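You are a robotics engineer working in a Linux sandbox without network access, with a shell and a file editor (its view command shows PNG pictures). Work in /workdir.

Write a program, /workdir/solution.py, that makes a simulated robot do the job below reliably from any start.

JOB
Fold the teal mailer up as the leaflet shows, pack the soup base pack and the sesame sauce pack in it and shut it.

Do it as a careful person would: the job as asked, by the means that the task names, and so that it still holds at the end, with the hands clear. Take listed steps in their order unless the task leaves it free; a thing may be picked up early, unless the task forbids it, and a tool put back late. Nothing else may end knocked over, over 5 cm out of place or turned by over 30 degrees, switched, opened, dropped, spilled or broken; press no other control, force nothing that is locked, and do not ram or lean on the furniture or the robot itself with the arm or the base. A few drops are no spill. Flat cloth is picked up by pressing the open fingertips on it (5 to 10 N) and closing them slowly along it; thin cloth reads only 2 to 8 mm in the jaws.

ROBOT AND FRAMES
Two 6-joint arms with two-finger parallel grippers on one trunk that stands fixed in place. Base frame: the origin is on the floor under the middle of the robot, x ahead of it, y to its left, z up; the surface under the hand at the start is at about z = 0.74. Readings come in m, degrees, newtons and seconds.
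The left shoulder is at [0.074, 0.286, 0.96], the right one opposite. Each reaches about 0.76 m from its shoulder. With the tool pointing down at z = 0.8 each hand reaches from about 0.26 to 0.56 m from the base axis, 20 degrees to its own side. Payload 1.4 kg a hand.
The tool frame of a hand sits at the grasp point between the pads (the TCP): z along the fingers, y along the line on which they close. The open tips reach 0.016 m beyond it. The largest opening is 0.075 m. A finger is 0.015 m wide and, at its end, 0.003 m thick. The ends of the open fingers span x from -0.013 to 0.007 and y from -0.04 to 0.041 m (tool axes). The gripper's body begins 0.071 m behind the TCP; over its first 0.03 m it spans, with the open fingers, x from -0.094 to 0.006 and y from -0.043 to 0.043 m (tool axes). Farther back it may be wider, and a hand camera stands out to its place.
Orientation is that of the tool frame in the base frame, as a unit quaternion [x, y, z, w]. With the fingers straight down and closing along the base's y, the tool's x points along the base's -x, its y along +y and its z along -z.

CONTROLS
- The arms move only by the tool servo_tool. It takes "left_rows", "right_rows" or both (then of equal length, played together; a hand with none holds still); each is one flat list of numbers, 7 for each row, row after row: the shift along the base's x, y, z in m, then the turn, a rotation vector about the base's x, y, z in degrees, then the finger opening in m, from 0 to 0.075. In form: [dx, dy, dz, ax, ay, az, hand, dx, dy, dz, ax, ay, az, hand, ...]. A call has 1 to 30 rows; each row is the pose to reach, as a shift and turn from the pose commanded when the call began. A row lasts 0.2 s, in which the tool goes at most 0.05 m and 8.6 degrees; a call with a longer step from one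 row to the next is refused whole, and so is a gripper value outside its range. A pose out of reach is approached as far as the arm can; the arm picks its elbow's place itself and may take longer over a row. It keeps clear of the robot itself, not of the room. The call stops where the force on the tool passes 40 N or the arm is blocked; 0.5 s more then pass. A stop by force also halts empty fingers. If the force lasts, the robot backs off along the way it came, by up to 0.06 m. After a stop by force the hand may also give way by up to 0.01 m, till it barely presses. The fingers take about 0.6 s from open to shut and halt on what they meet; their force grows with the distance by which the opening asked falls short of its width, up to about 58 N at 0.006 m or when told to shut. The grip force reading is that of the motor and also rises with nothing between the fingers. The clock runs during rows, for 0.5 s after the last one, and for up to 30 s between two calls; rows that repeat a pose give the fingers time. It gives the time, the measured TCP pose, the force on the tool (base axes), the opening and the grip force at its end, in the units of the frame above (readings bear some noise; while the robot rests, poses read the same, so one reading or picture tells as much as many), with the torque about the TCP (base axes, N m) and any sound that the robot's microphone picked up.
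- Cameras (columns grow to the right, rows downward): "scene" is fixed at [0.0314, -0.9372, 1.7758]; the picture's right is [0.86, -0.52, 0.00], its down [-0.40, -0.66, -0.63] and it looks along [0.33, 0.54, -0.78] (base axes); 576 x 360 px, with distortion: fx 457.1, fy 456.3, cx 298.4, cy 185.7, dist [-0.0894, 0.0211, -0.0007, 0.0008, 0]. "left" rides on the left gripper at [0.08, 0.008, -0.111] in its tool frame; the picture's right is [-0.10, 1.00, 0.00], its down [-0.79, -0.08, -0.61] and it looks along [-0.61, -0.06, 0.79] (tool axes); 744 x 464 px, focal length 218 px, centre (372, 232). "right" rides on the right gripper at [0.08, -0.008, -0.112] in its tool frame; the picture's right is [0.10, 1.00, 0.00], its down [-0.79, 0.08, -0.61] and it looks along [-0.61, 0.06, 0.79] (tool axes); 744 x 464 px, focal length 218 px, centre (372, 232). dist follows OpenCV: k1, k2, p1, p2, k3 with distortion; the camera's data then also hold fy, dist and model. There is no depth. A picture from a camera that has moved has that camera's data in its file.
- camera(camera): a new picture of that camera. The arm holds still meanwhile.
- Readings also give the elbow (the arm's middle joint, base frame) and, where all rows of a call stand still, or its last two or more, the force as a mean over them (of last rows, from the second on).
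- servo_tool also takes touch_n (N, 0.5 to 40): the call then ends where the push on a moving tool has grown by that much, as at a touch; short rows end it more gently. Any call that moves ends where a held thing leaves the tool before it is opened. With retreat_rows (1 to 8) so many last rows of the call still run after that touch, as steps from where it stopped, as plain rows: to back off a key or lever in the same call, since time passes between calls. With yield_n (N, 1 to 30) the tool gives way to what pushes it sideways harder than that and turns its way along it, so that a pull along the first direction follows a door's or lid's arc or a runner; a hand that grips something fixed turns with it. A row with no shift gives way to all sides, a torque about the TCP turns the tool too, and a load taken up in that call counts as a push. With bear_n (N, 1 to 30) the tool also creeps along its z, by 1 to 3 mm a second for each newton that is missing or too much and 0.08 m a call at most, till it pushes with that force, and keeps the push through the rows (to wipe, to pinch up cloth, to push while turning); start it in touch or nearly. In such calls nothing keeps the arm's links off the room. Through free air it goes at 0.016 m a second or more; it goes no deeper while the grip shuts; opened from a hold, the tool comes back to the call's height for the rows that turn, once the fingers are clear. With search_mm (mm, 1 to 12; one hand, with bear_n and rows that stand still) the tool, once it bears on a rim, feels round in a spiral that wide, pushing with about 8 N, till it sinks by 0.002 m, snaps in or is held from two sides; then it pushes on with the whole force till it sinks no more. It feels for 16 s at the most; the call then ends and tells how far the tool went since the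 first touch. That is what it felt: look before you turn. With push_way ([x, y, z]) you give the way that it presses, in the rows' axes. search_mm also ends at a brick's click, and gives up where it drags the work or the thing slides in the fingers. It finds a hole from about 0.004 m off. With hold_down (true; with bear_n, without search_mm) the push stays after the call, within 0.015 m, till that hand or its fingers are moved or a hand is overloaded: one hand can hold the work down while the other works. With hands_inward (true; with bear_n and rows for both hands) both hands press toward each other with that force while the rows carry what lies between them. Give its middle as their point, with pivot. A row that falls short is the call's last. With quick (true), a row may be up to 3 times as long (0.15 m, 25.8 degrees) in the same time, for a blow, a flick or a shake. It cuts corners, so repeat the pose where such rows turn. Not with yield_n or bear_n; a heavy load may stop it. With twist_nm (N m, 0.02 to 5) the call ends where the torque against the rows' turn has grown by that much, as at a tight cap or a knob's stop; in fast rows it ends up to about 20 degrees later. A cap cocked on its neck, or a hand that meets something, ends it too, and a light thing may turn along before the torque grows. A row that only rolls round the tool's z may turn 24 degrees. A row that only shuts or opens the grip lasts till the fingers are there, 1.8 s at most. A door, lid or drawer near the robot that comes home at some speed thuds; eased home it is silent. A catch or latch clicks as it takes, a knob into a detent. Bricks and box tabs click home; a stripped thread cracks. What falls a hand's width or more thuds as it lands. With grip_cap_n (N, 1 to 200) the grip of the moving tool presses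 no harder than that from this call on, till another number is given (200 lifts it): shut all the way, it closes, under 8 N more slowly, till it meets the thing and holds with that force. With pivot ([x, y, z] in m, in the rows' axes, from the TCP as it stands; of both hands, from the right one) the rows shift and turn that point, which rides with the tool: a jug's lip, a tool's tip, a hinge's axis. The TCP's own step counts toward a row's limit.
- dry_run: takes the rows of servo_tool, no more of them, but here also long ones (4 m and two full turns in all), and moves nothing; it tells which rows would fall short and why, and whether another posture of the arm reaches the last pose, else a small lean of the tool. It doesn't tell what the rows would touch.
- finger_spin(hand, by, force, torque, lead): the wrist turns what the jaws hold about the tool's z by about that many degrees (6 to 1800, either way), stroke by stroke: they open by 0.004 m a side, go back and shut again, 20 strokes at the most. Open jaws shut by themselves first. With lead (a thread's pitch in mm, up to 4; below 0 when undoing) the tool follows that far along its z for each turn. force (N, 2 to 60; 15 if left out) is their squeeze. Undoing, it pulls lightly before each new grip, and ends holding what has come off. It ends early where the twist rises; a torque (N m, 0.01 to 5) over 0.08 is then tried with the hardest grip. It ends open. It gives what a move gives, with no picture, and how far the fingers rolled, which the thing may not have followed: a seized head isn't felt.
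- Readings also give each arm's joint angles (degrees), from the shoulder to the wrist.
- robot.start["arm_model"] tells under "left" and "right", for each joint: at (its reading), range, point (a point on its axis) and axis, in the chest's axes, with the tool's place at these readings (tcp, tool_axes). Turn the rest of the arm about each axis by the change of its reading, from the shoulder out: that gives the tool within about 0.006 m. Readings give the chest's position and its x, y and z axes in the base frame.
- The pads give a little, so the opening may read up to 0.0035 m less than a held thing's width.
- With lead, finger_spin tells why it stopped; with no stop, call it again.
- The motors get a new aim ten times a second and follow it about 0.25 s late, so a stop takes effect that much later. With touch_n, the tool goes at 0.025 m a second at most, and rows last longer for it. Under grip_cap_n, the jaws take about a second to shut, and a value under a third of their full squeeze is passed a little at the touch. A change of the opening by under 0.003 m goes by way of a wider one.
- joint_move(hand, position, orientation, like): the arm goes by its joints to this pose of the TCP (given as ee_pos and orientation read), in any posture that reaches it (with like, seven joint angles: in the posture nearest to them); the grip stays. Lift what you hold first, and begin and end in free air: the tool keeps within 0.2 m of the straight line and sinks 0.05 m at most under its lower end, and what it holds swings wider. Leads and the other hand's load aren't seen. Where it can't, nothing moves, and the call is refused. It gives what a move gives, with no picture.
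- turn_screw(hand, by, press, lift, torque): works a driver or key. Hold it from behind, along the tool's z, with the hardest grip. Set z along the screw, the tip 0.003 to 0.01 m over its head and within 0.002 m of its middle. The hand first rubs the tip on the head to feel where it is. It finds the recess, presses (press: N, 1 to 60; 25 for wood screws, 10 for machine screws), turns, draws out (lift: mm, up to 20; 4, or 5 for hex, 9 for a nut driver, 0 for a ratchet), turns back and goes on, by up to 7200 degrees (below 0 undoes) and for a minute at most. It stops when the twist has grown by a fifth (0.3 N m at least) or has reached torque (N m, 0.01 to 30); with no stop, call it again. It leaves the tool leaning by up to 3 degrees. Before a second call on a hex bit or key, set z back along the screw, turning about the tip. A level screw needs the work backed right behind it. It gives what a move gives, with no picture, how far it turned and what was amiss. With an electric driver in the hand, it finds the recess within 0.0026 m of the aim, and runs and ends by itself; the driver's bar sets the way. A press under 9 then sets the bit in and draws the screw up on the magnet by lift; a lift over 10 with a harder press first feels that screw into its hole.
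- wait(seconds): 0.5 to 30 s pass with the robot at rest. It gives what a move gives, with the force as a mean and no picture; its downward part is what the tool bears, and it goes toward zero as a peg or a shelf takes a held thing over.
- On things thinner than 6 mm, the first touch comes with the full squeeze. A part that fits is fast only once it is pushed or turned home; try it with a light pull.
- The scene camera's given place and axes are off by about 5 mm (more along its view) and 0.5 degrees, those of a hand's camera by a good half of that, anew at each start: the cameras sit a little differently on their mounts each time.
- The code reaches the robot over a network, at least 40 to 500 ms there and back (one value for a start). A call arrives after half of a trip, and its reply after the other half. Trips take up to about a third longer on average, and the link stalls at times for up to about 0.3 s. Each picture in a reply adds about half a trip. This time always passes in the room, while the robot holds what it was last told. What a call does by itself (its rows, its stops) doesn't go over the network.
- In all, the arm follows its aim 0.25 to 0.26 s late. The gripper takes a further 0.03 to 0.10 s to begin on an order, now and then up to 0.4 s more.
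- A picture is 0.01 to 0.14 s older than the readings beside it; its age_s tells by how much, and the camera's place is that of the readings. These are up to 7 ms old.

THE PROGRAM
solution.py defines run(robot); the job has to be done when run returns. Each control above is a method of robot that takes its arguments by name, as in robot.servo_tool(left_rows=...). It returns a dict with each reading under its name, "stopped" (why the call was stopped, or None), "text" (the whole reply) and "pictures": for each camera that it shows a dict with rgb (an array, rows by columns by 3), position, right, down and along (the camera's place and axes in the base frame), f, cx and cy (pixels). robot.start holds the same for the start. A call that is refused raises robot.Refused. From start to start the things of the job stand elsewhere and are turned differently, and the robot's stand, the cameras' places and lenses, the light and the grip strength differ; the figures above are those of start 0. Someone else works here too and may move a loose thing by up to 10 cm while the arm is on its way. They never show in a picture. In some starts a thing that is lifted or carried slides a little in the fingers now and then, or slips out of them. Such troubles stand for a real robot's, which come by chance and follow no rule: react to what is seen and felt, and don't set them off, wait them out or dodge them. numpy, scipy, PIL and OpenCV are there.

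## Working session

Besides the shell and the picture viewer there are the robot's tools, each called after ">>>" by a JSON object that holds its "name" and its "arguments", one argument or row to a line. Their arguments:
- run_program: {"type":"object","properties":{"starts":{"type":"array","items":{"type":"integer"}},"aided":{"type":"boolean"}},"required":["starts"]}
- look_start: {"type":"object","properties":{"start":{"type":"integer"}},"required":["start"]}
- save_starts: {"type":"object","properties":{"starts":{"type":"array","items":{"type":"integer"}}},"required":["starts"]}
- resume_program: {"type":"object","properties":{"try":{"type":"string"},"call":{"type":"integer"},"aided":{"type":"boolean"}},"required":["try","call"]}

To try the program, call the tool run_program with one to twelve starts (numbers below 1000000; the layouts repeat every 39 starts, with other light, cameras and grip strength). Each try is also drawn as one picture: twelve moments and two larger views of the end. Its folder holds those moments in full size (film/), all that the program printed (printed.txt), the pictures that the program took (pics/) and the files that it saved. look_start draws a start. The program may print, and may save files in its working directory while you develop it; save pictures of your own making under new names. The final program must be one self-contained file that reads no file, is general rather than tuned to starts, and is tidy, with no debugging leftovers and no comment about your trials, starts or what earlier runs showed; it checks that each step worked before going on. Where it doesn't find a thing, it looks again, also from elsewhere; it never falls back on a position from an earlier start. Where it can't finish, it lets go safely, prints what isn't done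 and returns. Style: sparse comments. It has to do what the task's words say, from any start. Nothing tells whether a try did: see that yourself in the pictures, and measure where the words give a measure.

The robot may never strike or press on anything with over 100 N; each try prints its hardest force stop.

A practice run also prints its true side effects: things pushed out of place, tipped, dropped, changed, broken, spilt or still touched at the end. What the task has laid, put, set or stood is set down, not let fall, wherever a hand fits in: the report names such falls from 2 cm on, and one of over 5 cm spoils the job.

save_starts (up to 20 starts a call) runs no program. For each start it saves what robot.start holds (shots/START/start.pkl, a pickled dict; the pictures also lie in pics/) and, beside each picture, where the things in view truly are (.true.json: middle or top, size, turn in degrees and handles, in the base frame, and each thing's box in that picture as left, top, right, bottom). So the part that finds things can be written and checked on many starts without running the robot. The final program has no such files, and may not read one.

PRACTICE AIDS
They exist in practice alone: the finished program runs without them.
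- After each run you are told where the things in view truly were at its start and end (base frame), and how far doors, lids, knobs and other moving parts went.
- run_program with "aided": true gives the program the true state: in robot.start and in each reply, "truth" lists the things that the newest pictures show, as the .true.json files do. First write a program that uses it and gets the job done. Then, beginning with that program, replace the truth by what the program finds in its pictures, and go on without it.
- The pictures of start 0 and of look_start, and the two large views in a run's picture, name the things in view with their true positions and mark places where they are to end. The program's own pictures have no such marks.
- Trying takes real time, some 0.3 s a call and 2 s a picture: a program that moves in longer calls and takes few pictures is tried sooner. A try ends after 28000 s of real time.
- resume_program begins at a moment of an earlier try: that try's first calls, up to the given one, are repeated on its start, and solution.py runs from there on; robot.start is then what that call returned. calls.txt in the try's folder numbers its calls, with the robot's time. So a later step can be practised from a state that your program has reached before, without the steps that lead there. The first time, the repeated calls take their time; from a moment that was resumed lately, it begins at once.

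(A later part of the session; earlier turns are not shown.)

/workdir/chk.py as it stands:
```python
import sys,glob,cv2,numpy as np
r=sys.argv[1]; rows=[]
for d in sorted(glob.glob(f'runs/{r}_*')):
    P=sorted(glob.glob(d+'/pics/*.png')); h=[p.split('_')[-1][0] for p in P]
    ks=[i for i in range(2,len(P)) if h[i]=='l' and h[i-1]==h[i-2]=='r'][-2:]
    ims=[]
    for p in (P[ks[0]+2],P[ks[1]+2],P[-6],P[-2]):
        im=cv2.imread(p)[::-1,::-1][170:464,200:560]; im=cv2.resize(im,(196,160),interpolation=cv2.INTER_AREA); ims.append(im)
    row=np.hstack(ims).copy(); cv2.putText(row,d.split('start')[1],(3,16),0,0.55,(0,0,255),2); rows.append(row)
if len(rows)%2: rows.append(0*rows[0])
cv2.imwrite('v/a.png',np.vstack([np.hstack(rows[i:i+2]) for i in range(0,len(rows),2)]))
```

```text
truly, at the end (base frame, m): teal mailer right wall top middle [0.396, -0.137, 0.801], turned to 79.5 degrees (shut 90.0, open 0.0); teal mailer left wall top middle [0.414, 0.032, 0.801], turned to 81.5 degrees (shut 90.0, open 0.0); teal mailer left front ear middle [0.382, 0.035, 0.772], turned to 89.4 degrees (shut 90.0, open 0.0); teal mailer right front ear middle [0.364, -0.134, 0.772], turned to 89.4 degrees (shut 90.0, open 0.0); teal mailer right lid wing middle [0.398, -0.129, 0.777], turned to 90.4 degrees (shut 90.0, open 0.0); teal mailer right inner wall middle [0.397, -0.134, 0.773], turned to 99.6 degrees (shut 90.0, open 0.0); teal mailer right outer wall middle [0.396, -0.141, 0.771], turned to 89.6 degrees (shut 90.0, open 0.0); teal mailer left lid wing middle [0.414, 0.024, 0.777], turned to 90.0 degrees (shut 90.0, open 0.0); teal mailer left inner wall middle [0.413, 0.028, 0.773], turned to 97.7 degrees (shut 90.0, open 0.0); teal mailer left outer wall middle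 [0.414, 0.035, 0.771], turned to 89.6 degrees (shut 90.0, open 0.0); teal mailer lid middle [0.405, -0.053, 0.798], turned to 91.4 degrees (shut 90.0, open 0.0); teal mailer front wall middle [0.35, -0.047, 0.771], turned to 83.6 degrees (shut 90.0, open 0.0); teal mailer tuck flap middle [0.356, -0.048, 0.77], turned to 88.0 degrees (shut 90.0, open 0.0); teal mailer back wall middle [0.456, -0.058, 0.771], turned to 91.3 degrees (shut 90.0, open 0.0)
truly, parts that move: teal mailer left front ear turns from 90 (shut) to 0 (open) degrees: -0 at the start, -17.3 to 147.6 on the way, 89.4 at the end; teal mailer front wall turns from 90 (shut) to 0 (open) degrees: 0 at the start, 0 to 144.2 on the way, 83.6 at the end; teal mailer left outer wall turns from 90 (shut) to 0 (open) degrees: -0 at the start, -0.3 to 90.4 on the way, 89.6 at the end; teal mailer left wall top turns from 90 (shut) to 0 (open) degrees: -0 at the start, -0.7 to 97.6 on the way, 81.5 at the end; teal mailer left inner wall turns from 90 (shut) to 0 (open) degrees: -0 at the start, -0.3 to 113.1 on the way, 97.7 at the end; teal mailer right front ear turns from 90 (shut) to 0 (open) degrees: -0 at the start, -17.3 to 147.6 on the way, 89.4 at the end; teal mailer left back ear turns from 90 (shut) to 0 (open) degrees: 0 at the start, -4.2 to 143.4 on the way, 89.5 at the end; teal mailer back wall turns from 90 (shut) to 0 (open) degrees: -0 at the start, -0 to 91.3 on the way, 91.3 at the end
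The mailer is folded, packed and shut.

start 515: the program ran to its end; ended at 1204 s after 626 calls; force stops 0; side effects: none; picture: runs/088_start515/film.png
truly, at the start (base frame, m): teal mailer middle [0.345, -0.004, 0.741], turned -82.0 degrees; soup base pack middle [0.333, 0.25, 0.748], turned -176.0 degrees; teal mailer inside top [0.348, -0.003, 0.743], turned -82.0 degrees; sesame sauce pack middle [0.499, 0.216, 0.748], turned 120.0 degrees; teal mailer left inner wall middle [0.32, 0.177, 0.741], turned to -0.0 degrees (shut 90.0, open 0.0); teal mailer left wall top middle [0.324, 0.146, 0.741], turned to -0.0 degrees (shut 90.0, open 0.0); red t-shirt middle [0.39, -0.658, 0.766], its own corners (two of the hem, then the upper outer ends) [[0.335, -0.681, 0.746], [0.361, -0.634, 0.742], [0.4, -0.692, 0.741], [0.389, -0.512, 0.747]], the middle of its top edge [0.43, -0.62, 0.742], 20% lying open; teal mailer left outer wall middle [0.329, 0.113, 0.741], turned to -0.0 degrees (shut 90.0, open 0.0); teal mailer left front ear middle [0.251, 0.092, 0.741], turned to -0.0 degrees (shut 90.0, open 0.0); teal mailer left back ear middle [0.409, 0.113, 0.741], turned to 0.0 degrees (shut 90.0, open 0.0); teal mailer left lid wing middle [0.491, 0.115, 0.741], turned to 0.0 degrees (shut 90.0, open 0.0); teal mailer right inner wall middle [0.369, -0.185, 0.741], turned to -0.0 degrees (shut 90.0, open 0.0); teal mailer front wall middle [0.265, -0.015, 0.741], turned to 0.0 degrees (shut 90.0, open 0.0); teal mailer back wall middle [0.425, 0.007, 0.741], turned to -0.0 degrees (shut 90.0, open 0.0); teal mailer right wall top middle [0.365, -0.153, 0.741], turned to -0.0 degrees (shut 90.0, open 0.0); teal mailer lid middle [0.504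, 0.017, 0.741], turned to -0.0 degrees (shut 90.0, open 0.0)
truly, at the end (base frame, m): teal mailer left wall top middle [0.407, 0.047, 0.801], turned to 81.5 degrees (shut 90.0, open 0.0); teal mailer right wall top middle [0.405, -0.123, 0.801], turned to 79.5 degrees (shut 90.0, open 0.0); teal mailer left front ear middle [0.375, 0.047, 0.772], turned to 89.4 degrees (shut 90.0, open 0.0); teal mailer right front ear middle [0.373, -0.123, 0.772], turned to 89.4 degrees (shut 90.0, open 0.0); teal mailer left lid wing middle [0.408, 0.038, 0.777], turned to 91.8 degrees (shut 90.0, open 0.0); teal mailer right lid wing middle [0.406, -0.115, 0.777], turned to 89.8 degrees (shut 90.0, open 0.0); teal mailer left inner wall middle [0.407, 0.043, 0.773], turned to 97.7 degrees (shut 90.0, open 0.0); teal mailer left outer wall middle [0.407, 0.05, 0.771], turned to 89.6 degrees (shut 90.0, open 0.0); teal mailer right inner wall middle [0.405, -0.12, 0.773], turned to 99.7 degrees (shut 90.0, open 0.0); teal mailer right outer wall middle [0.405, -0.127, 0.771], turned to 89.6 degrees (shut 90.0, open 0.0); teal mailer lid middle [0.406, -0.038, 0.798], turned to 91.4 degrees (shut 90.0, open 0.0); teal mailer front wall middle [0.352, -0.037, 0.771], turned to 83.9 degrees (shut 90.0, open 0.0); teal mailer tuck flap middle [0.357, -0.037, 0.77], turned to 88.1 degrees (shut 90.0, open 0.0); teal mailer back wall middle [0.457, -0.039, 0.771], turned to 91.3 degrees (shut 90.0, open 0.0); leaflet middle [0.732, 0.002, 0.873], turned -81.0 degrees
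truly, parts that move: teal mailer left inner wall turns from 90 (shut) to 0 (open) degrees: -0 at the start, -0 to 108.1 on the way, 97.7 at the end; teal mailer left wall top turns from 90 (shut) to 0 (open) degrees: -0 at the start, -0.2 to 85.7 on the way, 81.5 at the end; teal mailer left outer wall turns from 90 (shut) to 0 (open) degrees: -0 at the start, -0.1 to 90.4 on the way, 89.6 at the end; teal mailer left front ear turns from 90 (shut) to 0 (open) degrees: -0 at the start, -10.3 to 148.9 on the way, 89.4 at the end; teal mailer left back ear turns from 90 (shut) to 0 (open) degrees: 0 at the start, -4.5 to 142.7 on the way, 89.5 at the end; teal mailer left lid wing turns from 90 (shut) to 0 (open) degrees: 0 at the start, -0.1 to 148.5 on the way, 91.8 at the end; teal mailer right inner wall turns from 90 (shut) to 0 (open) degrees: -0 at the start, -0 to 109.7 on the way, 99.7 at the end; teal mailer front wall turns from 90 (shut) to 0 (open) degrees: 0 at the start, -0.1 to 141.4 on the way, 83.9 at the end
The mailer is folded, packed and shut.

start 518: the program ran to its end; ended at 1203 s after 619 calls; force stops 0; side effects: none; picture: runs/088_start518/film.png
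truly, at the start (base frame, m): teal mailer middle [0.357, -0.139, 0.741], turned 179.0 degrees; soup base pack middle [0.253, 0.03, 0.748], turned 7.0 degrees; teal mailer inside top [0.357, -0.143, 0.743], turned 179.0 degrees; sesame sauce pack middle [0.548, 0.082, 0.748], turned 137.0 degrees; teal mailer back wall middle [0.355, -0.22, 0.741], turned to -0.0 degrees (shut 90.0, open 0.0); teal mailer right back ear middle [0.248, -0.216, 0.741], turned to 0.0 degrees (shut 90.0, open 0.0); teal mailer lid middle [0.353, -0.299, 0.741], turned to -0.0 degrees (shut 90.0, open 0.0); teal mailer right lid wing middle [0.255, -0.297, 0.741], turned to 0.0 degrees (shut 90.0, open 0.0); teal mailer right outer wall middle [0.239, -0.136, 0.741], turned to -0.0 degrees (shut 90.0, open 0.0); teal mailer left back ear middle [0.463, -0.221, 0.741], turned to 0.0 degrees (shut 90.0, open 0.0); teal mailer right front ear middle [0.252, -0.056, 0.741], turned to -0.0 degrees (shut 90.0, open 0.0); teal mailer left lid wing middle [0.452, -0.302, 0.741], turned to 0.0 degrees (shut 90.0, open 0.0); teal mailer right wall top middle [0.207, -0.135, 0.741], turned to -0.0 degrees (shut 90.0, open 0.0); teal mailer tuck flap middle [0.351, -0.375, 0.741], turned to -0.0 degrees (shut 90.0, open 0.0); teal mailer front wall middle [0.359, -0.058, 0.741], turned to 0.0 degrees (shut 90.0, open 0.0); teal mailer left outer wall middle [0.475, -0.142, 0.741], turned to -0.0 degrees (shut 90.0, open 0.0)
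truly, at the end (base frame, m): teal mailer right wall top middle [0.413, -0.125, 0.801], turned to 82.2 degrees (shut 90.0, open 0.0); teal mailer left wall top middle [0.428, 0.045, 0.801], turned to 80.4 degrees (shut 90.0, open 0.0); teal mailer right front ear middle [0.381, -0.122, 0.772], turned to 89.5 degrees (shut 90.0, open 0.0); teal mailer left front ear middle [0.396, 0.048, 0.772], turned to 89.4 degrees (shut 90.0, open 0.0); teal mailer right lid wing middle [0.415, -0.116, 0.777], turned to 90.9 degrees (shut 90.0, open 0.0); teal mailer right outer wall middle [0.413, -0.128, 0.771], turned to 89.6 degrees (shut 90.0, open 0.0); teal mailer right inner wall middle [0.414, -0.121, 0.773], turned to 97.0 degrees (shut 90.0, open 0.0); teal mailer left lid wing middle [0.429, 0.037, 0.777], turned to 89.0 degrees (shut 90.0, open 0.0); teal mailer left inner wall middle [0.428, 0.041, 0.773], turned to 98.8 degrees (shut 90.0, open 0.0); teal mailer left outer wall middle [0.429, 0.048, 0.771], turned to 89.6 degrees (shut 90.0, open 0.0); teal mailer lid middle [0.421, -0.04, 0.798], turned to 91.3 degrees (shut 90.0, open 0.0); teal mailer front wall middle [0.366, -0.035, 0.77], turned to 82.5 degrees (shut 90.0, open 0.0); teal mailer tuck flap middle [0.372, -0.036, 0.77], turned to 88.0 degrees (shut 90.0, open 0.0); teal mailer back wall middle [0.471, -0.044, 0.771], turned to 91.3 degrees (shut 90.0, open 0.0); leaflet middle [0.743, -0.176, 0.873], turned -98.0 degrees
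truly, parts that move: teal mailer back wall turns from 90 (shut) to 0 (open) degrees: -0 at the start, -0 to 91.3 on the way, 91.3 at the end; teal mailer right back ear turns from 90 (shut) to 0 (open) degrees: 0 at the start, -1 to 148.1 on the way, 89.5 at the end; teal mailer lid turns from 90 (shut) to 0 (open) degrees: -0 at the start, -0.7 to 91.4 on the way, 91.3 at the end; teal mailer right lid wing turns from 90 (shut) to 0 (open) degrees: 0 at the start, -0.4 to 154.4 on the way, 90.9 at the end; teal mailer right outer wall turns from 90 (shut) to 0 (open) degrees: -0 at the start, -0 to 90.4 on the way, 89.6 at the end; teal mailer left back ear turns from 90 (shut) to 0 (open) degrees: 0 at the start, -4.7 to 149 on the way, 89.5 at the end; teal mailer right front ear turns from 90 (shut) to 0 (open) degrees: -0 at the start, -11.6 to 145.1 on the way, 89.5 at the end; teal mailer left lid wing turns from 90 (shut) to 0 (open) degrees: 0 at the start, -0.2 to 149.5 on the way, 89 at the end
The mailer is folded, packed and shut.

start 522: the program ran to its end; ended at 1455 s after 696 calls; force stops 0; side effects: none; picture: runs/088_start522/film.png
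truly, at the start (base frame, m): teal mailer middle [0.532, -0.122, 0.741], turned 142.0 degrees; soup base pack middle [0.653, 0.161, 0.748], turned 113.0 degrees; teal mailer inside top [0.53, -0.126, 0.743], turned 142.0 degrees; sesame sauce pack middle [0.493, 0.174, 0.748], turned 97.0 degrees; teal mailer right lid wing middle [0.356, -0.189, 0.741], turned to 0.0 degrees (shut 90.0, open 0.0); teal mailer right back ear middle [0.398, -0.12, 0.741], turned to 0.0 degrees (shut 90.0, open 0.0); teal mailer right inner wall middle [0.387, -0.011, 0.741], turned to -0.0 degrees (shut 90.0, open 0.0); teal mailer right wall top middle [0.413, -0.03, 0.741], turned to -0.0 degrees (shut 90.0, open 0.0); teal mailer right outer wall middle [0.439, -0.05, 0.741], turned to -0.0 degrees (shut 90.0, open 0.0); teal mailer lid middle [0.434, -0.249, 0.741], turned to -0.0 degrees (shut 90.0, open 0.0); teal mailer back wall middle [0.483, -0.187, 0.741], turned to -0.0 degrees (shut 90.0, open 0.0); teal mailer tuck flap middle [0.388, -0.309, 0.741], turned to -0.0 degrees (shut 90.0, open 0.0); teal mailer right front ear middle [0.496, 0.006, 0.741], turned to -0.0 degrees (shut 90.0, open 0.0); teal mailer left lid wing middle [0.512, -0.31, 0.741], turned to 0.0 degrees (shut 90.0, open 0.0); teal mailer front wall middle [0.581, -0.058, 0.741], turned to 0.0 degrees (shut 90.0, open 0.0); teal mailer left back ear middle [0.569, -0.251, 0.741], turned to 0.0 degrees (shut 90.0, open 0.0)
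truly, at the end (base frame, m): teal mailer middle [0.429, -0.044, 0.741], turned -94.0 degrees; teal mailer right wall top middle [0.423, -0.129, 0.801], turned to 80.6 degrees (shut 90.0, open 0.0); teal mailer left wall top middle [0.435, 0.041, 0.801], turned to 81.5 degrees (shut 90.0, open 0.0); teal mailer right front ear middle [0.391, -0.126, 0.772], turned to 89.4 degrees (shut 90.0, open 0.0); teal mailer left front ear middle [0.402, 0.044, 0.772], turned to 89.4 degrees (shut 90.0, open 0.0); teal mailer right lid wing middle [0.425, -0.121, 0.777], turned to 89.0 degrees (shut 90.0, open 0.0); teal mailer right inner wall middle [0.424, -0.125, 0.773], turned to 98.6 degrees (shut 90.0, open 0.0); teal mailer right outer wall middle [0.423, -0.132, 0.771], turned to 89.6 degrees (shut 90.0, open 0.0); teal mailer left lid wing middle [0.435, 0.034, 0.777], turned to 89.0 degrees (shut 90.0, open 0.0); teal mailer left inner wall middle [0.434, 0.038, 0.773], turned to 97.8 degrees (shut 90.0, open 0.0); teal mailer left outer wall middle [0.435, 0.045, 0.771], turned to 89.6 degrees (shut 90.0, open 0.0); teal mailer lid middle [0.429, -0.044, 0.798], turned to 91.4 degrees (shut 90.0, open 0.0); teal mailer front wall middle [0.374, -0.04, 0.77], turned to 83.3 degrees (shut 90.0, open 0.0); teal mailer tuck flap middle [0.38, -0.04, 0.77], turned to 88.0 degrees (shut 90.0, open 0.0); teal mailer back wall middle [0.48, -0.047, 0.771], turned to 91.3 degrees (shut 90.0, open 0.0)
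truly, parts that move: teal mailer right lid wing turns from 90 (shut) to 0 (open) degrees: 0 at the start, -0.4 to 153.5 on the way, 89 at the end; teal mailer right back ear turns from 90 (shut) to 0 (open) degrees: 0 at the start, -1 to 139.6 on the way, 89.5 at the end; teal mailer right inner wall turns from 90 (shut) to 0 (open) degrees: -0 at the start, -0 to 108.5 on the way, 98.6 at the end; teal mailer right wall top turns from 90 (shut) to 0 (open) degrees: -0 at the start, -0 to 97.8 on the way, 80.6 at the end; teal mailer right outer wall turns from 90 (shut) to 0 (open) degrees: -0 at the start, -0 to 90.4 on the way, 89.6 at the end; teal mailer lid turns from 90 (shut) to 0 (open) degrees: -0 at the start, -2 to 91.4 on the way, 91.4 at the end; teal mailer back wall turns from 90 (shut) to 0 (open) degrees: -0 at the start, -0.1 to 91.3 on the way, 91.3 at the end; teal mailer tuck flap turns from 90 (shut) to 0 (open) degrees: -0 at the start, -0.3 to 122.1 on the way, 88 at the end
Trying to set the packs aside: stopped in row 2 (left hand): the held thing left the tool; the commanded pose is now the measured one
Trying to set the packs aside: the pack is not between the fingers
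The mailer is folded, packed and shut.

start 527: the program ran to its end; ended at 1427 s after 647 calls; force stops 0; side effects: none; picture: runs/088_start527/film.png
truly, at the start (base frame, m): teal mailer middle [0.456, -0.192, 0.741], turned -11.0 degrees; soup base pack middle [0.323, 0.039, 0.748], turned 47.0 degrees; teal mailer inside top [0.457, -0.188, 0.743], turned -11.0 degrees; sesame sauce pack middle [0.508, 0.105, 0.748], turned -175.0 degrees; teal mailer left front ear middle [0.335, -0.249, 0.741], turned to -0.0 degrees (shut 90.0, open 0.0); teal mailer left outer wall middle [0.341, -0.169, 0.741], turned to -0.0 degrees (shut 90.0, open 0.0); teal mailer left wall top middle [0.308, -0.163, 0.741], turned to -0.0 degrees (shut 90.0, open 0.0); teal mailer left inner wall middle [0.277, -0.156, 0.741], turned to -0.0 degrees (shut 90.0, open 0.0); teal mailer front wall middle [0.441, -0.271, 0.741], turned to 0.0 degrees (shut 90.0, open 0.0); teal mailer left back ear middle [0.366, -0.093, 0.741], turned to 0.0 degrees (shut 90.0, open 0.0); teal mailer back wall middle [0.472, -0.112, 0.741], turned to -0.0 degrees (shut 90.0, open 0.0); teal mailer left lid wing middle [0.391, -0.015, 0.741], turned to 0.0 degrees (shut 90.0, open 0.0); teal mailer right front ear middle [0.546, -0.291, 0.741], turned to -0.0 degrees (shut 90.0, open 0.0); teal mailer right outer wall middle [0.572, -0.215, 0.741], turned to -0.0 degrees (shut 90.0, open 0.0); teal mailer lid middle [0.487, -0.035, 0.741], turned to -0.0 degrees (shut 90.0, open 0.0); teal mailer right back ear middle [0.577, -0.135, 0.741], turned to 0.0 degrees (shut 90.0, open 0.0)
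truly, at the end (base frame, m): teal mailer right wall top middle [0.421, -0.127, 0.801], turned to 80.8 degrees (shut 90.0, open 0.0); teal mailer left wall top middle [0.436, 0.043, 0.801], turned to 80.8 degrees (shut 90.0, open 0.0); teal mailer left front ear middle [0.404, 0.045, 0.772], turned to 89.4 degrees (shut 90.0, open 0.0); teal mailer right front ear middle [0.389, -0.124, 0.772], turned to 89.4 degrees (shut 90.0, open 0.0); teal mailer left lid wing middle [0.436, 0.034, 0.777], turned to 89.8 degrees (shut 90.0, open 0.0); teal mailer right lid wing middle [0.423, -0.119, 0.777], turned to 89.0 degrees (shut 90.0, open 0.0); teal mailer left inner wall middle [0.436, 0.039, 0.773], turned to 98.4 degrees (shut 90.0, open 0.0); teal mailer left outer wall middle [0.436, 0.046, 0.771], turned to 89.6 degrees (shut 90.0, open 0.0); teal mailer right outer wall middle [0.421, -0.13, 0.771], turned to 89.6 degrees (shut 90.0, open 0.0); teal mailer right inner wall middle [0.421, -0.123, 0.773], turned to 98.4 degrees (shut 90.0, open 0.0); teal mailer lid middle [0.429, -0.042, 0.798], turned to 91.3 degrees (shut 90.0, open 0.0); teal mailer front wall middle [0.374, -0.037, 0.771], turned to 83.8 degrees (shut 90.0, open 0.0); teal mailer tuck flap middle [0.38, -0.038, 0.77], turned to 88.1 degrees (shut 90.0, open 0.0); teal mailer back wall middle [0.479, -0.047, 0.771], turned to 91.3 degrees (shut 90.0, open 0.0)
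truly, parts that move: teal mailer left front ear turns from 90 (shut) to 0 (open) degrees: -0 at the start, -10.1 to 146.8 on the way, 89.4 at the end; teal mailer left outer wall turns from 90 (shut) to 0 (open) degrees: -0 at the start, -0.3 to 90.4 on the way, 89.6 at the end; teal mailer left wall top turns from 90 (shut) to 0 (open) degrees: -0 at the start, -0.3 to 97.5 on the way, 80.8 at the end; teal mailer left inner wall turns from 90 (shut) to 0 (open) degrees: -0 at the start, -0 to 108.9 on the way, 98.4 at the end; teal mailer front wall turns from 90 (shut) to 0 (open) degrees: 0 at the start, -0.2 to 141.3 on the way, 83.8 at the end; teal mailer left back ear turns from 90 (shut) to 0 (open) degrees: 0 at the start, -4.4 to 141.2 on the way, 89.4 at the end; teal mailer back wall turns from 90 (shut) to 0 (open) degrees: -0 at the start, -0 to 91.3 on the way, 91.3 at the end; teal mailer left lid wing turns from 90 (shut) to 0 (open) degrees: 0 at the start, 0 to 151.5 on the way, 89.8 at the end
Trying to put the soup base pack in: stopped in row 3 (right hand): the held thing left the tool; the commanded pose is now the measured one
The mailer is folded, packed and shut.

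start 531: the program ran to its end; ended at 1311 s after 587 calls; force stops 0; side effects: none; picture: runs/088_start531/film.png
truly, at the start (base frame, m): teal mailer middle [0.378, -0.252, 0.741], turned -103.0 degrees; soup base pack middle [0.312, -0.002, 0.748], turned -120.0 degrees; teal mailer inside top [0.381, -0.253, 0.743], turned -103.0 degrees; sesame sauce pack middle [0.464, 0.075, 0.748], turned 176.0 degrees; teal mailer right wall top middle [0.343, -0.399, 0.741], turned to -0.0 degrees (shut 90.0, open 0.0); teal mailer right outer wall middle [0.351, -0.367, 0.741], turned to -0.0 degrees (shut 90.0, open 0.0); teal mailer right inner wall middle [0.336, -0.43, 0.741], turned to -0.0 degrees (shut 90.0, open 0.0); teal mailer right back ear middle [0.431, -0.374, 0.741], turned to 0.0 degrees (shut 90.0, open 0.0); teal mailer right front ear middle [0.276, -0.338, 0.741], turned to -0.0 degrees (shut 90.0, open 0.0); teal mailer right lid wing middle [0.512, -0.384, 0.741], turned to 0.0 degrees (shut 90.0, open 0.0); teal mailer back wall middle [0.457, -0.27, 0.741], turned to -0.0 degrees (shut 90.0, open 0.0); teal mailer front wall middle [0.299, -0.233, 0.741], turned to 0.0 degrees (shut 90.0, open 0.0); teal mailer lid middle [0.534, -0.288, 0.741], turned to -0.0 degrees (shut 90.0, open 0.0); teal mailer left back ear middle [0.48, -0.165, 0.741], turned to 0.0 degrees (shut 90.0, open 0.0); teal mailer left outer wall middle [0.404, -0.137, 0.741], turned to -0.0 degrees (shut 90.0, open 0.0); teal mailer left front ear middle [0.325, -0.129, 0.741], turned to -0.0 degrees (shut 90.0, open 0.0)
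truly, at the end (base frame, m): teal mailer right wall top middle [0.416, -0.134, 0.801], turned to 80.9 degrees (shut 90.0, open 0.0); teal mailer left wall top middle [0.433, 0.035, 0.801], turned to 81.5 degrees (shut 90.0, open 0.0); teal mailer right front ear middle [0.384, -0.131, 0.772], turned to 89.4 degrees (shut 90.0, open 0.0); teal mailer right lid wing middle [0.418, -0.125, 0.777], turned to 92.8 degrees (shut 90.0, open 0.0); teal mailer left front ear middle [0.401, 0.038, 0.772], turned to 89.4 degrees (shut 90.0, open 0.0); teal mailer right outer wall middle [0.415, -0.138, 0.771], turned to 89.6 degrees (shut 90.0, open 0.0); teal mailer right inner wall middle [0.416, -0.131, 0.773], turned to 98.4 degrees (shut 90.0, open 0.0); teal mailer left lid wing middle [0.433, 0.027, 0.777], turned to 90.9 degrees (shut 90.0, open 0.0); teal mailer left inner wall middle [0.433, 0.031, 0.773], turned to 97.7 degrees (shut 90.0, open 0.0); teal mailer left outer wall middle [0.433, 0.039, 0.771], turned to 89.6 degrees (shut 90.0, open 0.0); teal mailer lid middle [0.425, -0.05, 0.798], turned to 91.4 degrees (shut 90.0, open 0.0); teal mailer front wall middle [0.37, -0.044, 0.771], turned to 83.7 degrees (shut 90.0, open 0.0); teal mailer tuck flap middle [0.376, -0.044, 0.77], turned to 88.0 degrees (shut 90.0, open 0.0); leaflet middle [0.78, -0.212, 0.873], turned -98.0 degrees
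truly, parts that move: teal mailer right wall top turns from 90 (shut) to 0 (open) degrees: -0 at the start, -0 to 97.8 on the way, 80.9 at the end; teal mailer right outer wall turns from 90 (shut) to 0 (open) degrees: -0 at the start, -0 to 90.4 on the way, 89.6 at the end; teal mailer right inner wall turns from 90 (shut) to 0 (open) degrees: -0 at the start, -0 to 109 on the way, 98.4 at the end; teal mailer right back ear turns from 90 (shut) to 0 (open) degrees: 0 at the start, -1 to 144.6 on the way, 89.5 at the end; teal mailer right front ear turns from 90 (shut) to 0 (open) degrees: -0 at the start, -11.5 to 146.9 on the way, 89.4 at the end; teal mailer right lid wing turns from 90 (shut) to 0 (open) degrees: 0 at the start, -1.4 to 158.1 on the way, 92.8 at the end; teal mailer back wall turns from 90 (shut) to 0 (open) degrees: -0 at the start, -0 to 91.3 on the way, 91.3 at the end; teal mailer front wall turns from 90 (shut) to 0 (open) degrees: 0 at the start, 0 to 142 on the way, 83.7 at the end
The mailer is folded, packed and shut.

start 533: the program ran to its end; ended at 1356 s after 636 calls; force stops 0; side effects: none; picture: runs/088_start533/film.png
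truly, at the start (base frame, m): teal mailer middle [0.329, -0.124, 0.741], turned -90.0 degrees; soup base pack middle [0.205, 0.155, 0.748], turned -46.0 degrees; teal mailer inside top [0.333, -0.124, 0.743], turned -90.0 degrees; sesame sauce pack middle [0.463, 0.152, 0.748], turned 119.0 degrees; teal mailer back wall middle [0.41, -0.124, 0.741], turned to -0.0 degrees (shut 90.0, open 0.0); teal mailer right outer wall middle [0.33, -0.242, 0.741], turned to -0.0 degrees (shut 90.0, open 0.0); teal mailer right back ear middle [0.409, -0.231, 0.741], turned to 0.0 degrees (shut 90.0, open 0.0); teal mailer front wall middle [0.248, -0.125, 0.741], turned to 0.0 degrees (shut 90.0, open 0.0); teal mailer right wall top middle [0.33, -0.275, 0.741], turned to -0.0 degrees (shut 90.0, open 0.0); teal mailer right front ear middle [0.25, -0.233, 0.741], turned to -0.0 degrees (shut 90.0, open 0.0); teal mailer lid middle [0.489, -0.123, 0.741], turned to -0.0 degrees (shut 90.0, open 0.0); teal mailer right inner wall middle [0.33, -0.307, 0.741], turned to -0.0 degrees (shut 90.0, open 0.0); teal mailer right lid wing middle [0.49, -0.222, 0.741], turned to 0.0 degrees (shut 90.0, open 0.0); teal mailer left back ear middle [0.407, -0.016, 0.741], turned to 0.0 degrees (shut 90.0, open 0.0); teal mailer left outer wall middle [0.328, -0.006, 0.741], turned to -0.0 degrees (shut 90.0, open 0.0); teal mailer left inner wall middle [0.327, 0.058, 0.741], turned to -0.0 degrees (shut 90.0, open 0.0)
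truly, at the end (base frame, m): teal mailer right wall top middle [0.409, -0.134, 0.801], turned to 80.1 degrees (shut 90.0, open 0.0); teal mailer left wall top middle [0.42, 0.036, 0.801], turned to 80.0 degrees (shut 90.0, open 0.0); teal mailer left front ear middle [0.388, 0.038, 0.772], turned to 89.4 degrees (shut 90.0, open 0.0); teal mailer right front ear middle [0.377, -0.131, 0.772], turned to 89.4 degrees (shut 90.0, open 0.0); teal mailer left lid wing middle [0.421, 0.028, 0.777], turned to 91.6 degrees (shut 90.0, open 0.0); teal mailer right lid wing middle [0.41, -0.126, 0.777], turned to 89.9 degrees (shut 90.0, open 0.0); teal mailer left inner wall middle [0.42, 0.033, 0.773], turned to 99.1 degrees (shut 90.0, open 0.0); teal mailer left outer wall middle [0.42, 0.04, 0.771], turned to 89.6 degrees (shut 90.0, open 0.0); teal mailer right inner wall middle [0.409, -0.13, 0.773], turned to 99.1 degrees (shut 90.0, open 0.0); teal mailer right outer wall middle [0.409, -0.137, 0.771], turned to 89.6 degrees (shut 90.0, open 0.0); teal mailer lid middle [0.415, -0.049, 0.798], turned to 91.4 degrees (shut 90.0, open 0.0); teal mailer front wall middle [0.36, -0.045, 0.77], turned to 83.4 degrees (shut 90.0, open 0.0); teal mailer tuck flap middle [0.366, -0.045, 0.77], turned to 88.0 degrees (shut 90.0, open 0.0); teal mailer back wall middle [0.465, -0.052, 0.771], turned to 91.3 degrees (shut 90.0, open 0.0); leaflet middle [0.704, -0.053, 0.873], turned -92.0 degrees
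truly, parts that move: teal mailer back wall turns from 90 (shut) to 0 (open) degrees: -0 at the start, -0 to 91.3 on the way, 91.3 at the end; teal mailer right outer wall turns from 90 (shut) to 0 (open) degrees: -0 at the start, -0 to 90.4 on the way, 89.6 at the end; teal mailer right back ear turns from 90 (shut) to 0 (open) degrees: 0 at the start, -1.1 to 142.5 on the way, 89.5 at the end; teal mailer front wall turns from 90 (shut) to 0 (open) degrees: 0 at the start, -0.1 to 141.8 on the way, 83.4 at the end; teal mailer right wall top turns from 90 (shut) to 0 (open) degrees: -0 at the start, -0.1 to 97.1 on the way, 80.1 at the end; teal mailer right front ear turns from 90 (shut) to 0 (open) degrees: -0 at the start, -11.2 to 149.5 on the way, 89.4 at the end; teal mailer lid turns from 90 (shut) to 0 (open) degrees: -0 at the start, -1.4 to 91.4 on the way, 91.4 at the end; teal mailer right inner wall turns from 90 (shut) to 0 (open) degrees: -0 at the start, -0 to 109.6 on the way, 99.1 at the end
The mailer is folded, packed and shut.

start 536: the program ran to its end; ended at 1210 s after 649 calls; force stops 0; side effects: none; picture: runs/088_start536/film.png
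truly, at the start (base frame, m): teal mailer middle [0.414, -0.173, 0.741], turned -129.0 degrees; soup base pack middle [0.439, 0.144, 0.748], turned -66.0 degrees; teal mailer inside top [0.417, -0.175, 0.743], turned -129.0 degrees; sesame sauce pack middle [0.589, 0.162, 0.748], turned 160.0 degrees; teal mailer right outer wall middle [0.34, -0.264, 0.741], turned to -0.0 degrees (shut 90.0, open 0.0); teal mailer right wall top middle [0.319, -0.29, 0.741], turned to -0.0 degrees (shut 90.0, open 0.0); teal mailer right front ear middle [0.285, -0.206, 0.741], turned to -0.0 degrees (shut 90.0, open 0.0); teal mailer right back ear middle [0.408, -0.306, 0.741], turned to 0.0 degrees (shut 90.0, open 0.0); teal mailer front wall middle [0.352, -0.122, 0.741], turned to 0.0 degrees (shut 90.0, open 0.0); teal mailer right inner wall middle [0.299, -0.315, 0.741], turned to -0.0 degrees (shut 90.0, open 0.0); teal mailer back wall middle [0.477, -0.224, 0.741], turned to -0.0 degrees (shut 90.0, open 0.0); teal mailer right lid wing middle [0.477, -0.351, 0.741], turned to 0.0 degrees (shut 90.0, open 0.0); teal mailer lid middle [0.539, -0.274, 0.741], turned to -0.0 degrees (shut 90.0, open 0.0); teal mailer left outer wall middle [0.489, -0.081, 0.741], turned to -0.0 degrees (shut 90.0, open 0.0); teal mailer left front ear middle [0.42, -0.039, 0.741], turned to -0.0 degrees (shut 90.0, open 0.0); teal mailer left back ear middle [0.544, -0.14, 0.741], turned to 0.0 degrees (shut 90.0, open 0.0)
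truly, at the end (base frame, m): teal mailer left wall top middle [0.425, 0.049, 0.801], turned to 79.8 degrees (shut 90.0, open 0.0); teal mailer right wall top middle [0.419, -0.122, 0.801], turned to 80.1 degrees (shut 90.0, open 0.0); teal mailer left front ear middle [0.392, 0.05, 0.772], turned to 89.4 degrees (shut 90.0, open 0.0); teal mailer right front ear middle [0.387, -0.121, 0.772], turned to 89.4 degrees (shut 90.0, open 0.0); teal mailer left lid wing middle [0.425, 0.041, 0.777], turned to 89.0 degrees (shut 90.0, open 0.0); teal mailer right lid wing middle [0.42, -0.114, 0.777], turned to 89.0 degrees (shut 90.0, open 0.0); teal mailer left inner wall middle [0.424, 0.045, 0.773], turned to 99.4 degrees (shut 90.0, open 0.0); teal mailer left outer wall middle [0.425, 0.052, 0.771], turned to 89.6 degrees (shut 90.0, open 0.0); teal mailer right inner wall middle [0.419, -0.118, 0.773], turned to 99.1 degrees (shut 90.0, open 0.0); teal mailer right outer wall middle [0.419, -0.125, 0.771], turned to 89.6 degrees (shut 90.0, open 0.0); teal mailer lid middle [0.422, -0.037, 0.798], turned to 91.4 degrees (shut 90.0, open 0.0); teal mailer front wall middle [0.367, -0.035, 0.771], turned to 83.8 degrees (shut 90.0, open 0.0); teal mailer tuck flap middle [0.373, -0.035, 0.77], turned to 88.1 degrees (shut 90.0, open 0.0); teal mailer back wall middle [0.473, -0.038, 0.771], turned to 91.3 degrees (shut 90.0, open 0.0)
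truly, parts that move: teal mailer right outer wall turns from 90 (shut) to 0 (open) degrees: -0 at the start, -0 to 90.4 on the way, 89.6 at the end; teal mailer right wall top turns from 90 (shut) to 0 (open) degrees: -0 at the start, -0 to 97.5 on the way, 80.1 at the end; teal mailer right front ear turns from 90 (shut) to 0 (open) degrees: -0 at the start, -11.7 to 148.3 on the way, 89.4 at the end; teal mailer right back ear turns from 90 (shut) to 0 (open) degrees: 0 at the start, -1 to 145.5 on the way, 89.5 at the end; teal mailer front wall turns from 90 (shut) to 0 (open) degrees: 0 at the start, -0.1 to 142.1 on the way, 83.8 at the end; teal mailer right inner wall turns from 90 (shut) to 0 (open) degrees: -0 at the start, -0 to 108.9 on the way, 99.1 at the end; teal mailer back wall turns from 90 (shut) to 0 (open) degrees: -0 at the start, -0 to 91.3 on the way, 91.3 at the end; teal mailer right lid wing turns from 90 (shut) to 0 (open) degrees: 0 at the start, -0.2 to 149.8 on the way, 89 at the end
Trying to set the packs aside: stopped in row 4 (left hand): the held thing left the tool; the commanded pose is now the measured one
The mailer is folded, packed and shut.

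start 539: the program ran to its end; ended at 1172 s after 621 calls; force stops 0; side effects: none; picture: runs/088_start539/film.png
truly, at the start (base frame, m): teal mailer middle [0.376, -0.065, 0.741], turned -99.0 degrees; soup base pack middle [0.566, 0.142, 0.748], turned -176.0 degrees; teal mailer inside top [0.38, -0.066, 0.743], turned -99.0 degrees; sesame sauce pack middle [0.378, 0.19, 0.748], turned -26.0 degrees; teal mailer right outer wall middle [0.358, -0.182, 0.741], turned to -0.0 degrees (shut 90.0, open 0.0); teal mailer right wall top middle [0.353, -0.214, 0.741], turned to -0.0 degrees (shut 90.0, open 0.0); teal mailer right front ear middle [0.281, -0.159, 0.741], turned to -0.0 degrees (shut 90.0, open 0.0); teal mailer right inner wall middle [0.348, -0.246, 0.741], turned to 0.0 degrees (shut 90.0, open 0.0); teal mailer right back ear middle [0.439, -0.184, 0.741], turned to 0.0 degrees (shut 90.0, open 0.0); teal mailer front wall middle [0.297, -0.053, 0.741], turned to 0.0 degrees (shut 90.0, open 0.0); teal mailer back wall middle [0.457, -0.078, 0.741], turned to -0.0 degrees (shut 90.0, open 0.0); teal mailer right lid wing middle [0.52, -0.187, 0.741], turned to 0.0 degrees (shut 90.0, open 0.0); teal mailer left front ear middle [0.314, 0.053, 0.741], turned to -0.0 degrees (shut 90.0, open 0.0); teal mailer left inner wall middle [0.405, 0.115, 0.741], turned to 0.0 degrees (shut 90.0, open 0.0); teal mailer lid middle [0.535, -0.09, 0.741], turned to -0.0 degrees (shut 90.0, open 0.0); teal mailer left wall top middle [0.4, 0.084, 0.741], turned to -0.0 degrees (shut 90.0, open 0.0)
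truly, at the end (base frame, m): teal mailer right wall top middle [0.414, -0.124, 0.801], turned to 80.0 degrees (shut 90.0, open 0.0); teal mailer left wall top middle [0.421, 0.046, 0.801], turned to 79.4 degrees (shut 90.0, open 0.0); teal mailer left front ear middle [0.389, 0.048, 0.772], turned to 89.4 degrees (shut 90.0, open 0.0); teal mailer right front ear middle [0.382, -0.123, 0.772], turned to 89.4 degrees (shut 90.0, open 0.0); teal mailer right lid wing middle [0.416, -0.116, 0.777], turned to 90.4 degrees (shut 90.0, open 0.0); teal mailer left lid wing middle [0.422, 0.038, 0.777], turned to 89.9 degrees (shut 90.0, open 0.0); teal mailer right inner wall middle [0.414, -0.12, 0.773], turned to 99.2 degrees (shut 90.0, open 0.0); teal mailer right outer wall middle [0.414, -0.127, 0.771], turned to 89.6 degrees (shut 90.0, open 0.0); teal mailer left inner wall middle [0.421, 0.043, 0.773], turned to 99.8 degrees (shut 90.0, open 0.0); teal mailer left outer wall middle [0.421, 0.05, 0.771], turned to 89.6 degrees (shut 90.0, open 0.0); teal mailer lid middle [0.418, -0.039, 0.798], turned to 91.3 degrees (shut 90.0, open 0.0); teal mailer front wall middle [0.363, -0.037, 0.771], turned to 83.8 degrees (shut 90.0, open 0.0); teal mailer tuck flap middle [0.369, -0.037, 0.77], turned to 88.1 degrees (shut 90.0, open 0.0); teal mailer back wall middle [0.468, -0.041, 0.771], turned to 91.3 degrees (shut 90.0, open 0.0); leaflet middle [0.782, -0.132, 0.873], turned -98.0 degrees
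truly, parts that move: teal mailer right outer wall turns from 90 (shut) to 0 (open) degrees: -0 at the start, -0 to 90.4 on the way, 89.6 at the end; teal mailer right wall top turns from 90 (shut) to 0 (open) degrees: -0 at the start, -0 to 95.6 on the way, 80 at the end; teal mailer right front ear turns from 90 (shut) to 0 (open) degrees: -0 at the start, -9.9 to 146.9 on the way, 89.4 at the end; teal mailer right inner wall turns from 90 (shut) to 0 (open) degrees: 0 at the start, 0 to 109.5 on the way, 99.2 at the end; teal mailer right back ear turns from 90 (shut) to 0 (open) degrees: 0 at the start, -1 to 146.3 on the way, 89.5 at the end; teal mailer front wall turns from 90 (shut) to 0 (open) degrees: 0 at the start, 0 to 141.2 on the way, 83.8 at the end; teal mailer back wall turns from 90 (shut) to 0 (open) degrees: -0 at the start, -0 to 91.3 on the way, 91.3 at the end; teal mailer right lid wing turns from 90 (shut) to 0 (open) degrees: 0 at the start, -0.3 to 152.5 on the way, 90.4 at the end
The mailer is folded, packed and shut.

start 543: the program ran to its end; ended at 1194 s after 574 calls; force stops 0; side effects: none; picture: runs/088_start543/film.png
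truly, at the start (base frame, m): teal mailer middle [0.369, -0.209, 0.741], turned -101.0 degrees; soup base pack middle [0.314, 0.03, 0.748], turned -154.0 degrees; teal mailer inside top [0.373, -0.209, 0.743], turned -101.0 degrees; sesame sauce pack middle [0.597, -0.008, 0.748], turned 52.0 degrees; teal mailer right front ear middle [0.271, -0.3, 0.741], turned to -0.0 degrees (shut 90.0, open 0.0); teal mailer front wall middle [0.29, -0.194, 0.741], turned to 0.0 degrees (shut 90.0, open 0.0); teal mailer right outer wall middle [0.347, -0.325, 0.741], turned to -0.0 degrees (shut 90.0, open 0.0); teal mailer right wall top middle [0.341, -0.357, 0.741], turned to -0.0 degrees (shut 90.0, open 0.0); teal mailer right inner wall middle [0.335, -0.388, 0.741], turned to -0.0 degrees (shut 90.0, open 0.0); teal mailer right back ear middle [0.427, -0.329, 0.741], turned to 0.0 degrees (shut 90.0, open 0.0); teal mailer back wall middle [0.449, -0.224, 0.741], turned to -0.0 degrees (shut 90.0, open 0.0); teal mailer left front ear middle [0.311, -0.088, 0.741], turned to -0.0 degrees (shut 90.0, open 0.0); teal mailer left outer wall middle [0.391, -0.093, 0.741], turned to -0.0 degrees (shut 90.0, open 0.0); teal mailer right lid wing middle [0.509, -0.335, 0.741], turned to 0.0 degrees (shut 90.0, open 0.0); teal mailer left wall top middle [0.397, -0.06, 0.741], turned to -0.0 degrees (shut 90.0, open 0.0); teal mailer left back ear middle [0.467, -0.118, 0.741], turned to 0.0 degrees (shut 90.0, open 0.0)
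truly, at the end (base frame, m): teal mailer middle [0.421, -0.052, 0.741], turned -97.0 degrees; teal mailer right wall top middle [0.41, -0.137, 0.801], turned to 81.1 degrees (shut 90.0, open 0.0); teal mailer left wall top middle [0.432, 0.032, 0.801], turned to 81.2 degrees (shut 90.0, open 0.0); teal mailer left front ear middle [0.4, 0.036, 0.772], turned to 89.4 degrees (shut 90.0, open 0.0); teal mailer right front ear middle [0.378, -0.132, 0.772], turned to 89.4 degrees (shut 90.0, open 0.0); teal mailer right lid wing middle [0.412, -0.129, 0.777], turned to 89.8 degrees (shut 90.0, open 0.0); teal mailer left lid wing middle [0.432, 0.024, 0.777], turned to 89.0 degrees (shut 90.0, open 0.0); teal mailer right outer wall middle [0.409, -0.14, 0.771], turned to 89.6 degrees (shut 90.0, open 0.0); teal mailer right inner wall middle [0.41, -0.133, 0.773], turned to 98.1 degrees (shut 90.0, open 0.0); teal mailer left inner wall middle [0.431, 0.029, 0.773], turned to 98.1 degrees (shut 90.0, open 0.0); teal mailer left outer wall middle [0.432, 0.036, 0.771], turned to 89.6 degrees (shut 90.0, open 0.0); teal mailer lid middle [0.421, -0.052, 0.798], turned to 91.4 degrees (shut 90.0, open 0.0); teal mailer front wall middle [0.366, -0.045, 0.771], turned to 83.6 degrees (shut 90.0, open 0.0); teal mailer tuck flap middle [0.372, -0.046, 0.77], turned to 88.0 degrees (shut 90.0, open 0.0); teal mailer back wall middle [0.471, -0.059, 0.771], turned to 91.3 degrees (shut 90.0, open 0.0)
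truly, parts that move: teal mailer right front ear turns from 90 (shut) to 0 (open) degrees: -0 at the start, -10.3 to 147.2 on the way, 89.4 at the end; teal mailer front wall turns from 90 (shut) to 0 (open) degrees: 0 at the start, 0 to 141.4 on the way, 83.6 at the end; teal mailer right outer wall turns from 90 (shut) to 0 (open) degrees: -0 at the start, -0 to 90.4 on the way, 89.6 at the end; teal mailer right wall top turns from 90 (shut) to 0 (open) degrees: -0 at the start, -0.1 to 97.4 on the way, 81.1 at the end; teal mailer right inner wall turns from 90 (shut) to 0 (open) degrees: -0 at the start, -0 to 108.3 on the way, 98.1 at the end; teal mailer right back ear turns from 90 (shut) to 0 (open) degrees: 0 at the start, -1 to 146.2 on the way, 89.5 at the end; teal mailer back wall turns from 90 (shut) to 0 (open) degrees: -0 at the start, -0 to 91.3 on the way, 91.3 at the end; teal mailer left front ear turns from 90 (shut) to 0 (open) degrees: -0 at the start, -10.3 to 147.9 on the way, 89.4 at the end
The mailer is folded, packed and shut.
```

```bash
cd /workdir; sed -i "s/^    P=sorted/    if 'Not done' in open(d+'\/printed.txt').read(): continue\n    P=sorted/" chk.py && python3 chk.py 088 && cp v/a.png v/b.png; ls runs/088_start509 runs/088_start509/film; ls runs/088_start509/pics | grep png | sed -E 's/_(.).*/\1/' | tr '\n' ' '; echo; sed -n '255,400p' runs/088_start509/calls.txt | awk '{printf "%s:%d%s ", $1,$2,substr($4,1,1)}'; echo; cat $(ls runs/088_start509/pics/*.json | tail -1) | head -c 600
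```

```text
runs/088_start509:
calls.txt
film
film.png
pics
printed.txt
solution.py

runs/088_start509/film:
00_0s.png
01_18s.png
02_54s.png
03_84s.png
04_130s.png
05_156s.png
06_220s.png
07_272s.png
08_365s.png
09_460s.png
10_608s.png
11_661s.png
000l 000r 000s 003l 004r 008l 009r 013s 017l 020l 024l 028l 031l 036l 040l 044l 049l 052l 057r 061r 065r 068r 072r 075r 080r 083r 087r 090r 095l 096r 100l 101r 104l 105r 109s 112r 130l 131r 135l 136r 139s 142r 158r 163l 172l 180l 181r 184l 185r 188s 191l 199l 200r 203l 204r 208s 211l 220l 228l 232r 240r 249r 252l 253r 262l 263r 272l 273r 276l 277r 281l 284l 287l 290l 293l 297l 300l 303l 307l 310l 315r 318r 321r 324r 327r 331r 334r 337r 340r 343r 348l 349r 352l 353r 371l 372r 375l 376r 387l 388r 391l 392r 403l 404r 407l 408r 419l 420r 423l 424r 433l 434r 437l 438r 
255:404s 256:406w 257:406c 258:409s 259:410w 260:410c 261:413s 262:414w 263:414c 264:419s 265:420w 266:420c 267:422s 268:424w 269:425w 270:425c 271:428s 272:429w 273:429c 274:434s 275:438s 276:439w 277:439c 278:442s 279:443w 280:443c 281:446s 282:448w 283:448c 284:451s 285:452w 286:452c 287:456s 288:457w 289:457c 290:459s 291:461w 292:461c 293:465s 294:466w 295:466c 296:469s 297:470w 298:470c 299:472s 300:474w 301:474c 302:477s 303:478w 304:478c 305:483s 306:488s 307:489w 308:489c 309:490c 310:492s 311:493w 312:493c 313:494c 314:499s 315:500s 316:503s 317:505s 318:505s 319:509s 320:513s 321:515s 322:518s 323:521s 324:523s 325:524s 326:528s 327:529s 328:534s 329:535w 330:536c 331:536c 332:538s 333:539w 334:540c 335:540c 336:547s 337:548s 338:550s 339:552s 340:553s 341:555s 342:557s 343:561s 344:562w 345:563c 346:563c 347:566s 348:567w 349:567c 350:567c 351:575s 352:576s 353:578s 354:580s 355:581s 356:583s 357:585s 358:589s 359:590w 360:591c 361:591c 362:593s 363:595w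 364:595c 365:595c 366:603s 367:604s 368:606s 369:608s 370:609s 371:611s 372:612s 373:617s 374:618w 375:618c 376:619c 377:621s 378:622w 379:623c 380:623c 381:631s 382:633s 383:635s 384:636s 385:638s 386:645s 387:646w 388:646c 389:647c 390:649s 391:650w 392:650c 393:651c 394:656s 395:657s 396:659s 397:660s 
{"position": [0.2756, -0.2756, 1.0703], "right": [-0.0794, 0.9356, 0.3441], "down": [0.705, -0.1913, 0.6829], "along": [0.7048, 0.2968, -0.6444], "f": 217.6, "cx": 372.0, "cy": 232.0, "age_s": 0.041}
```

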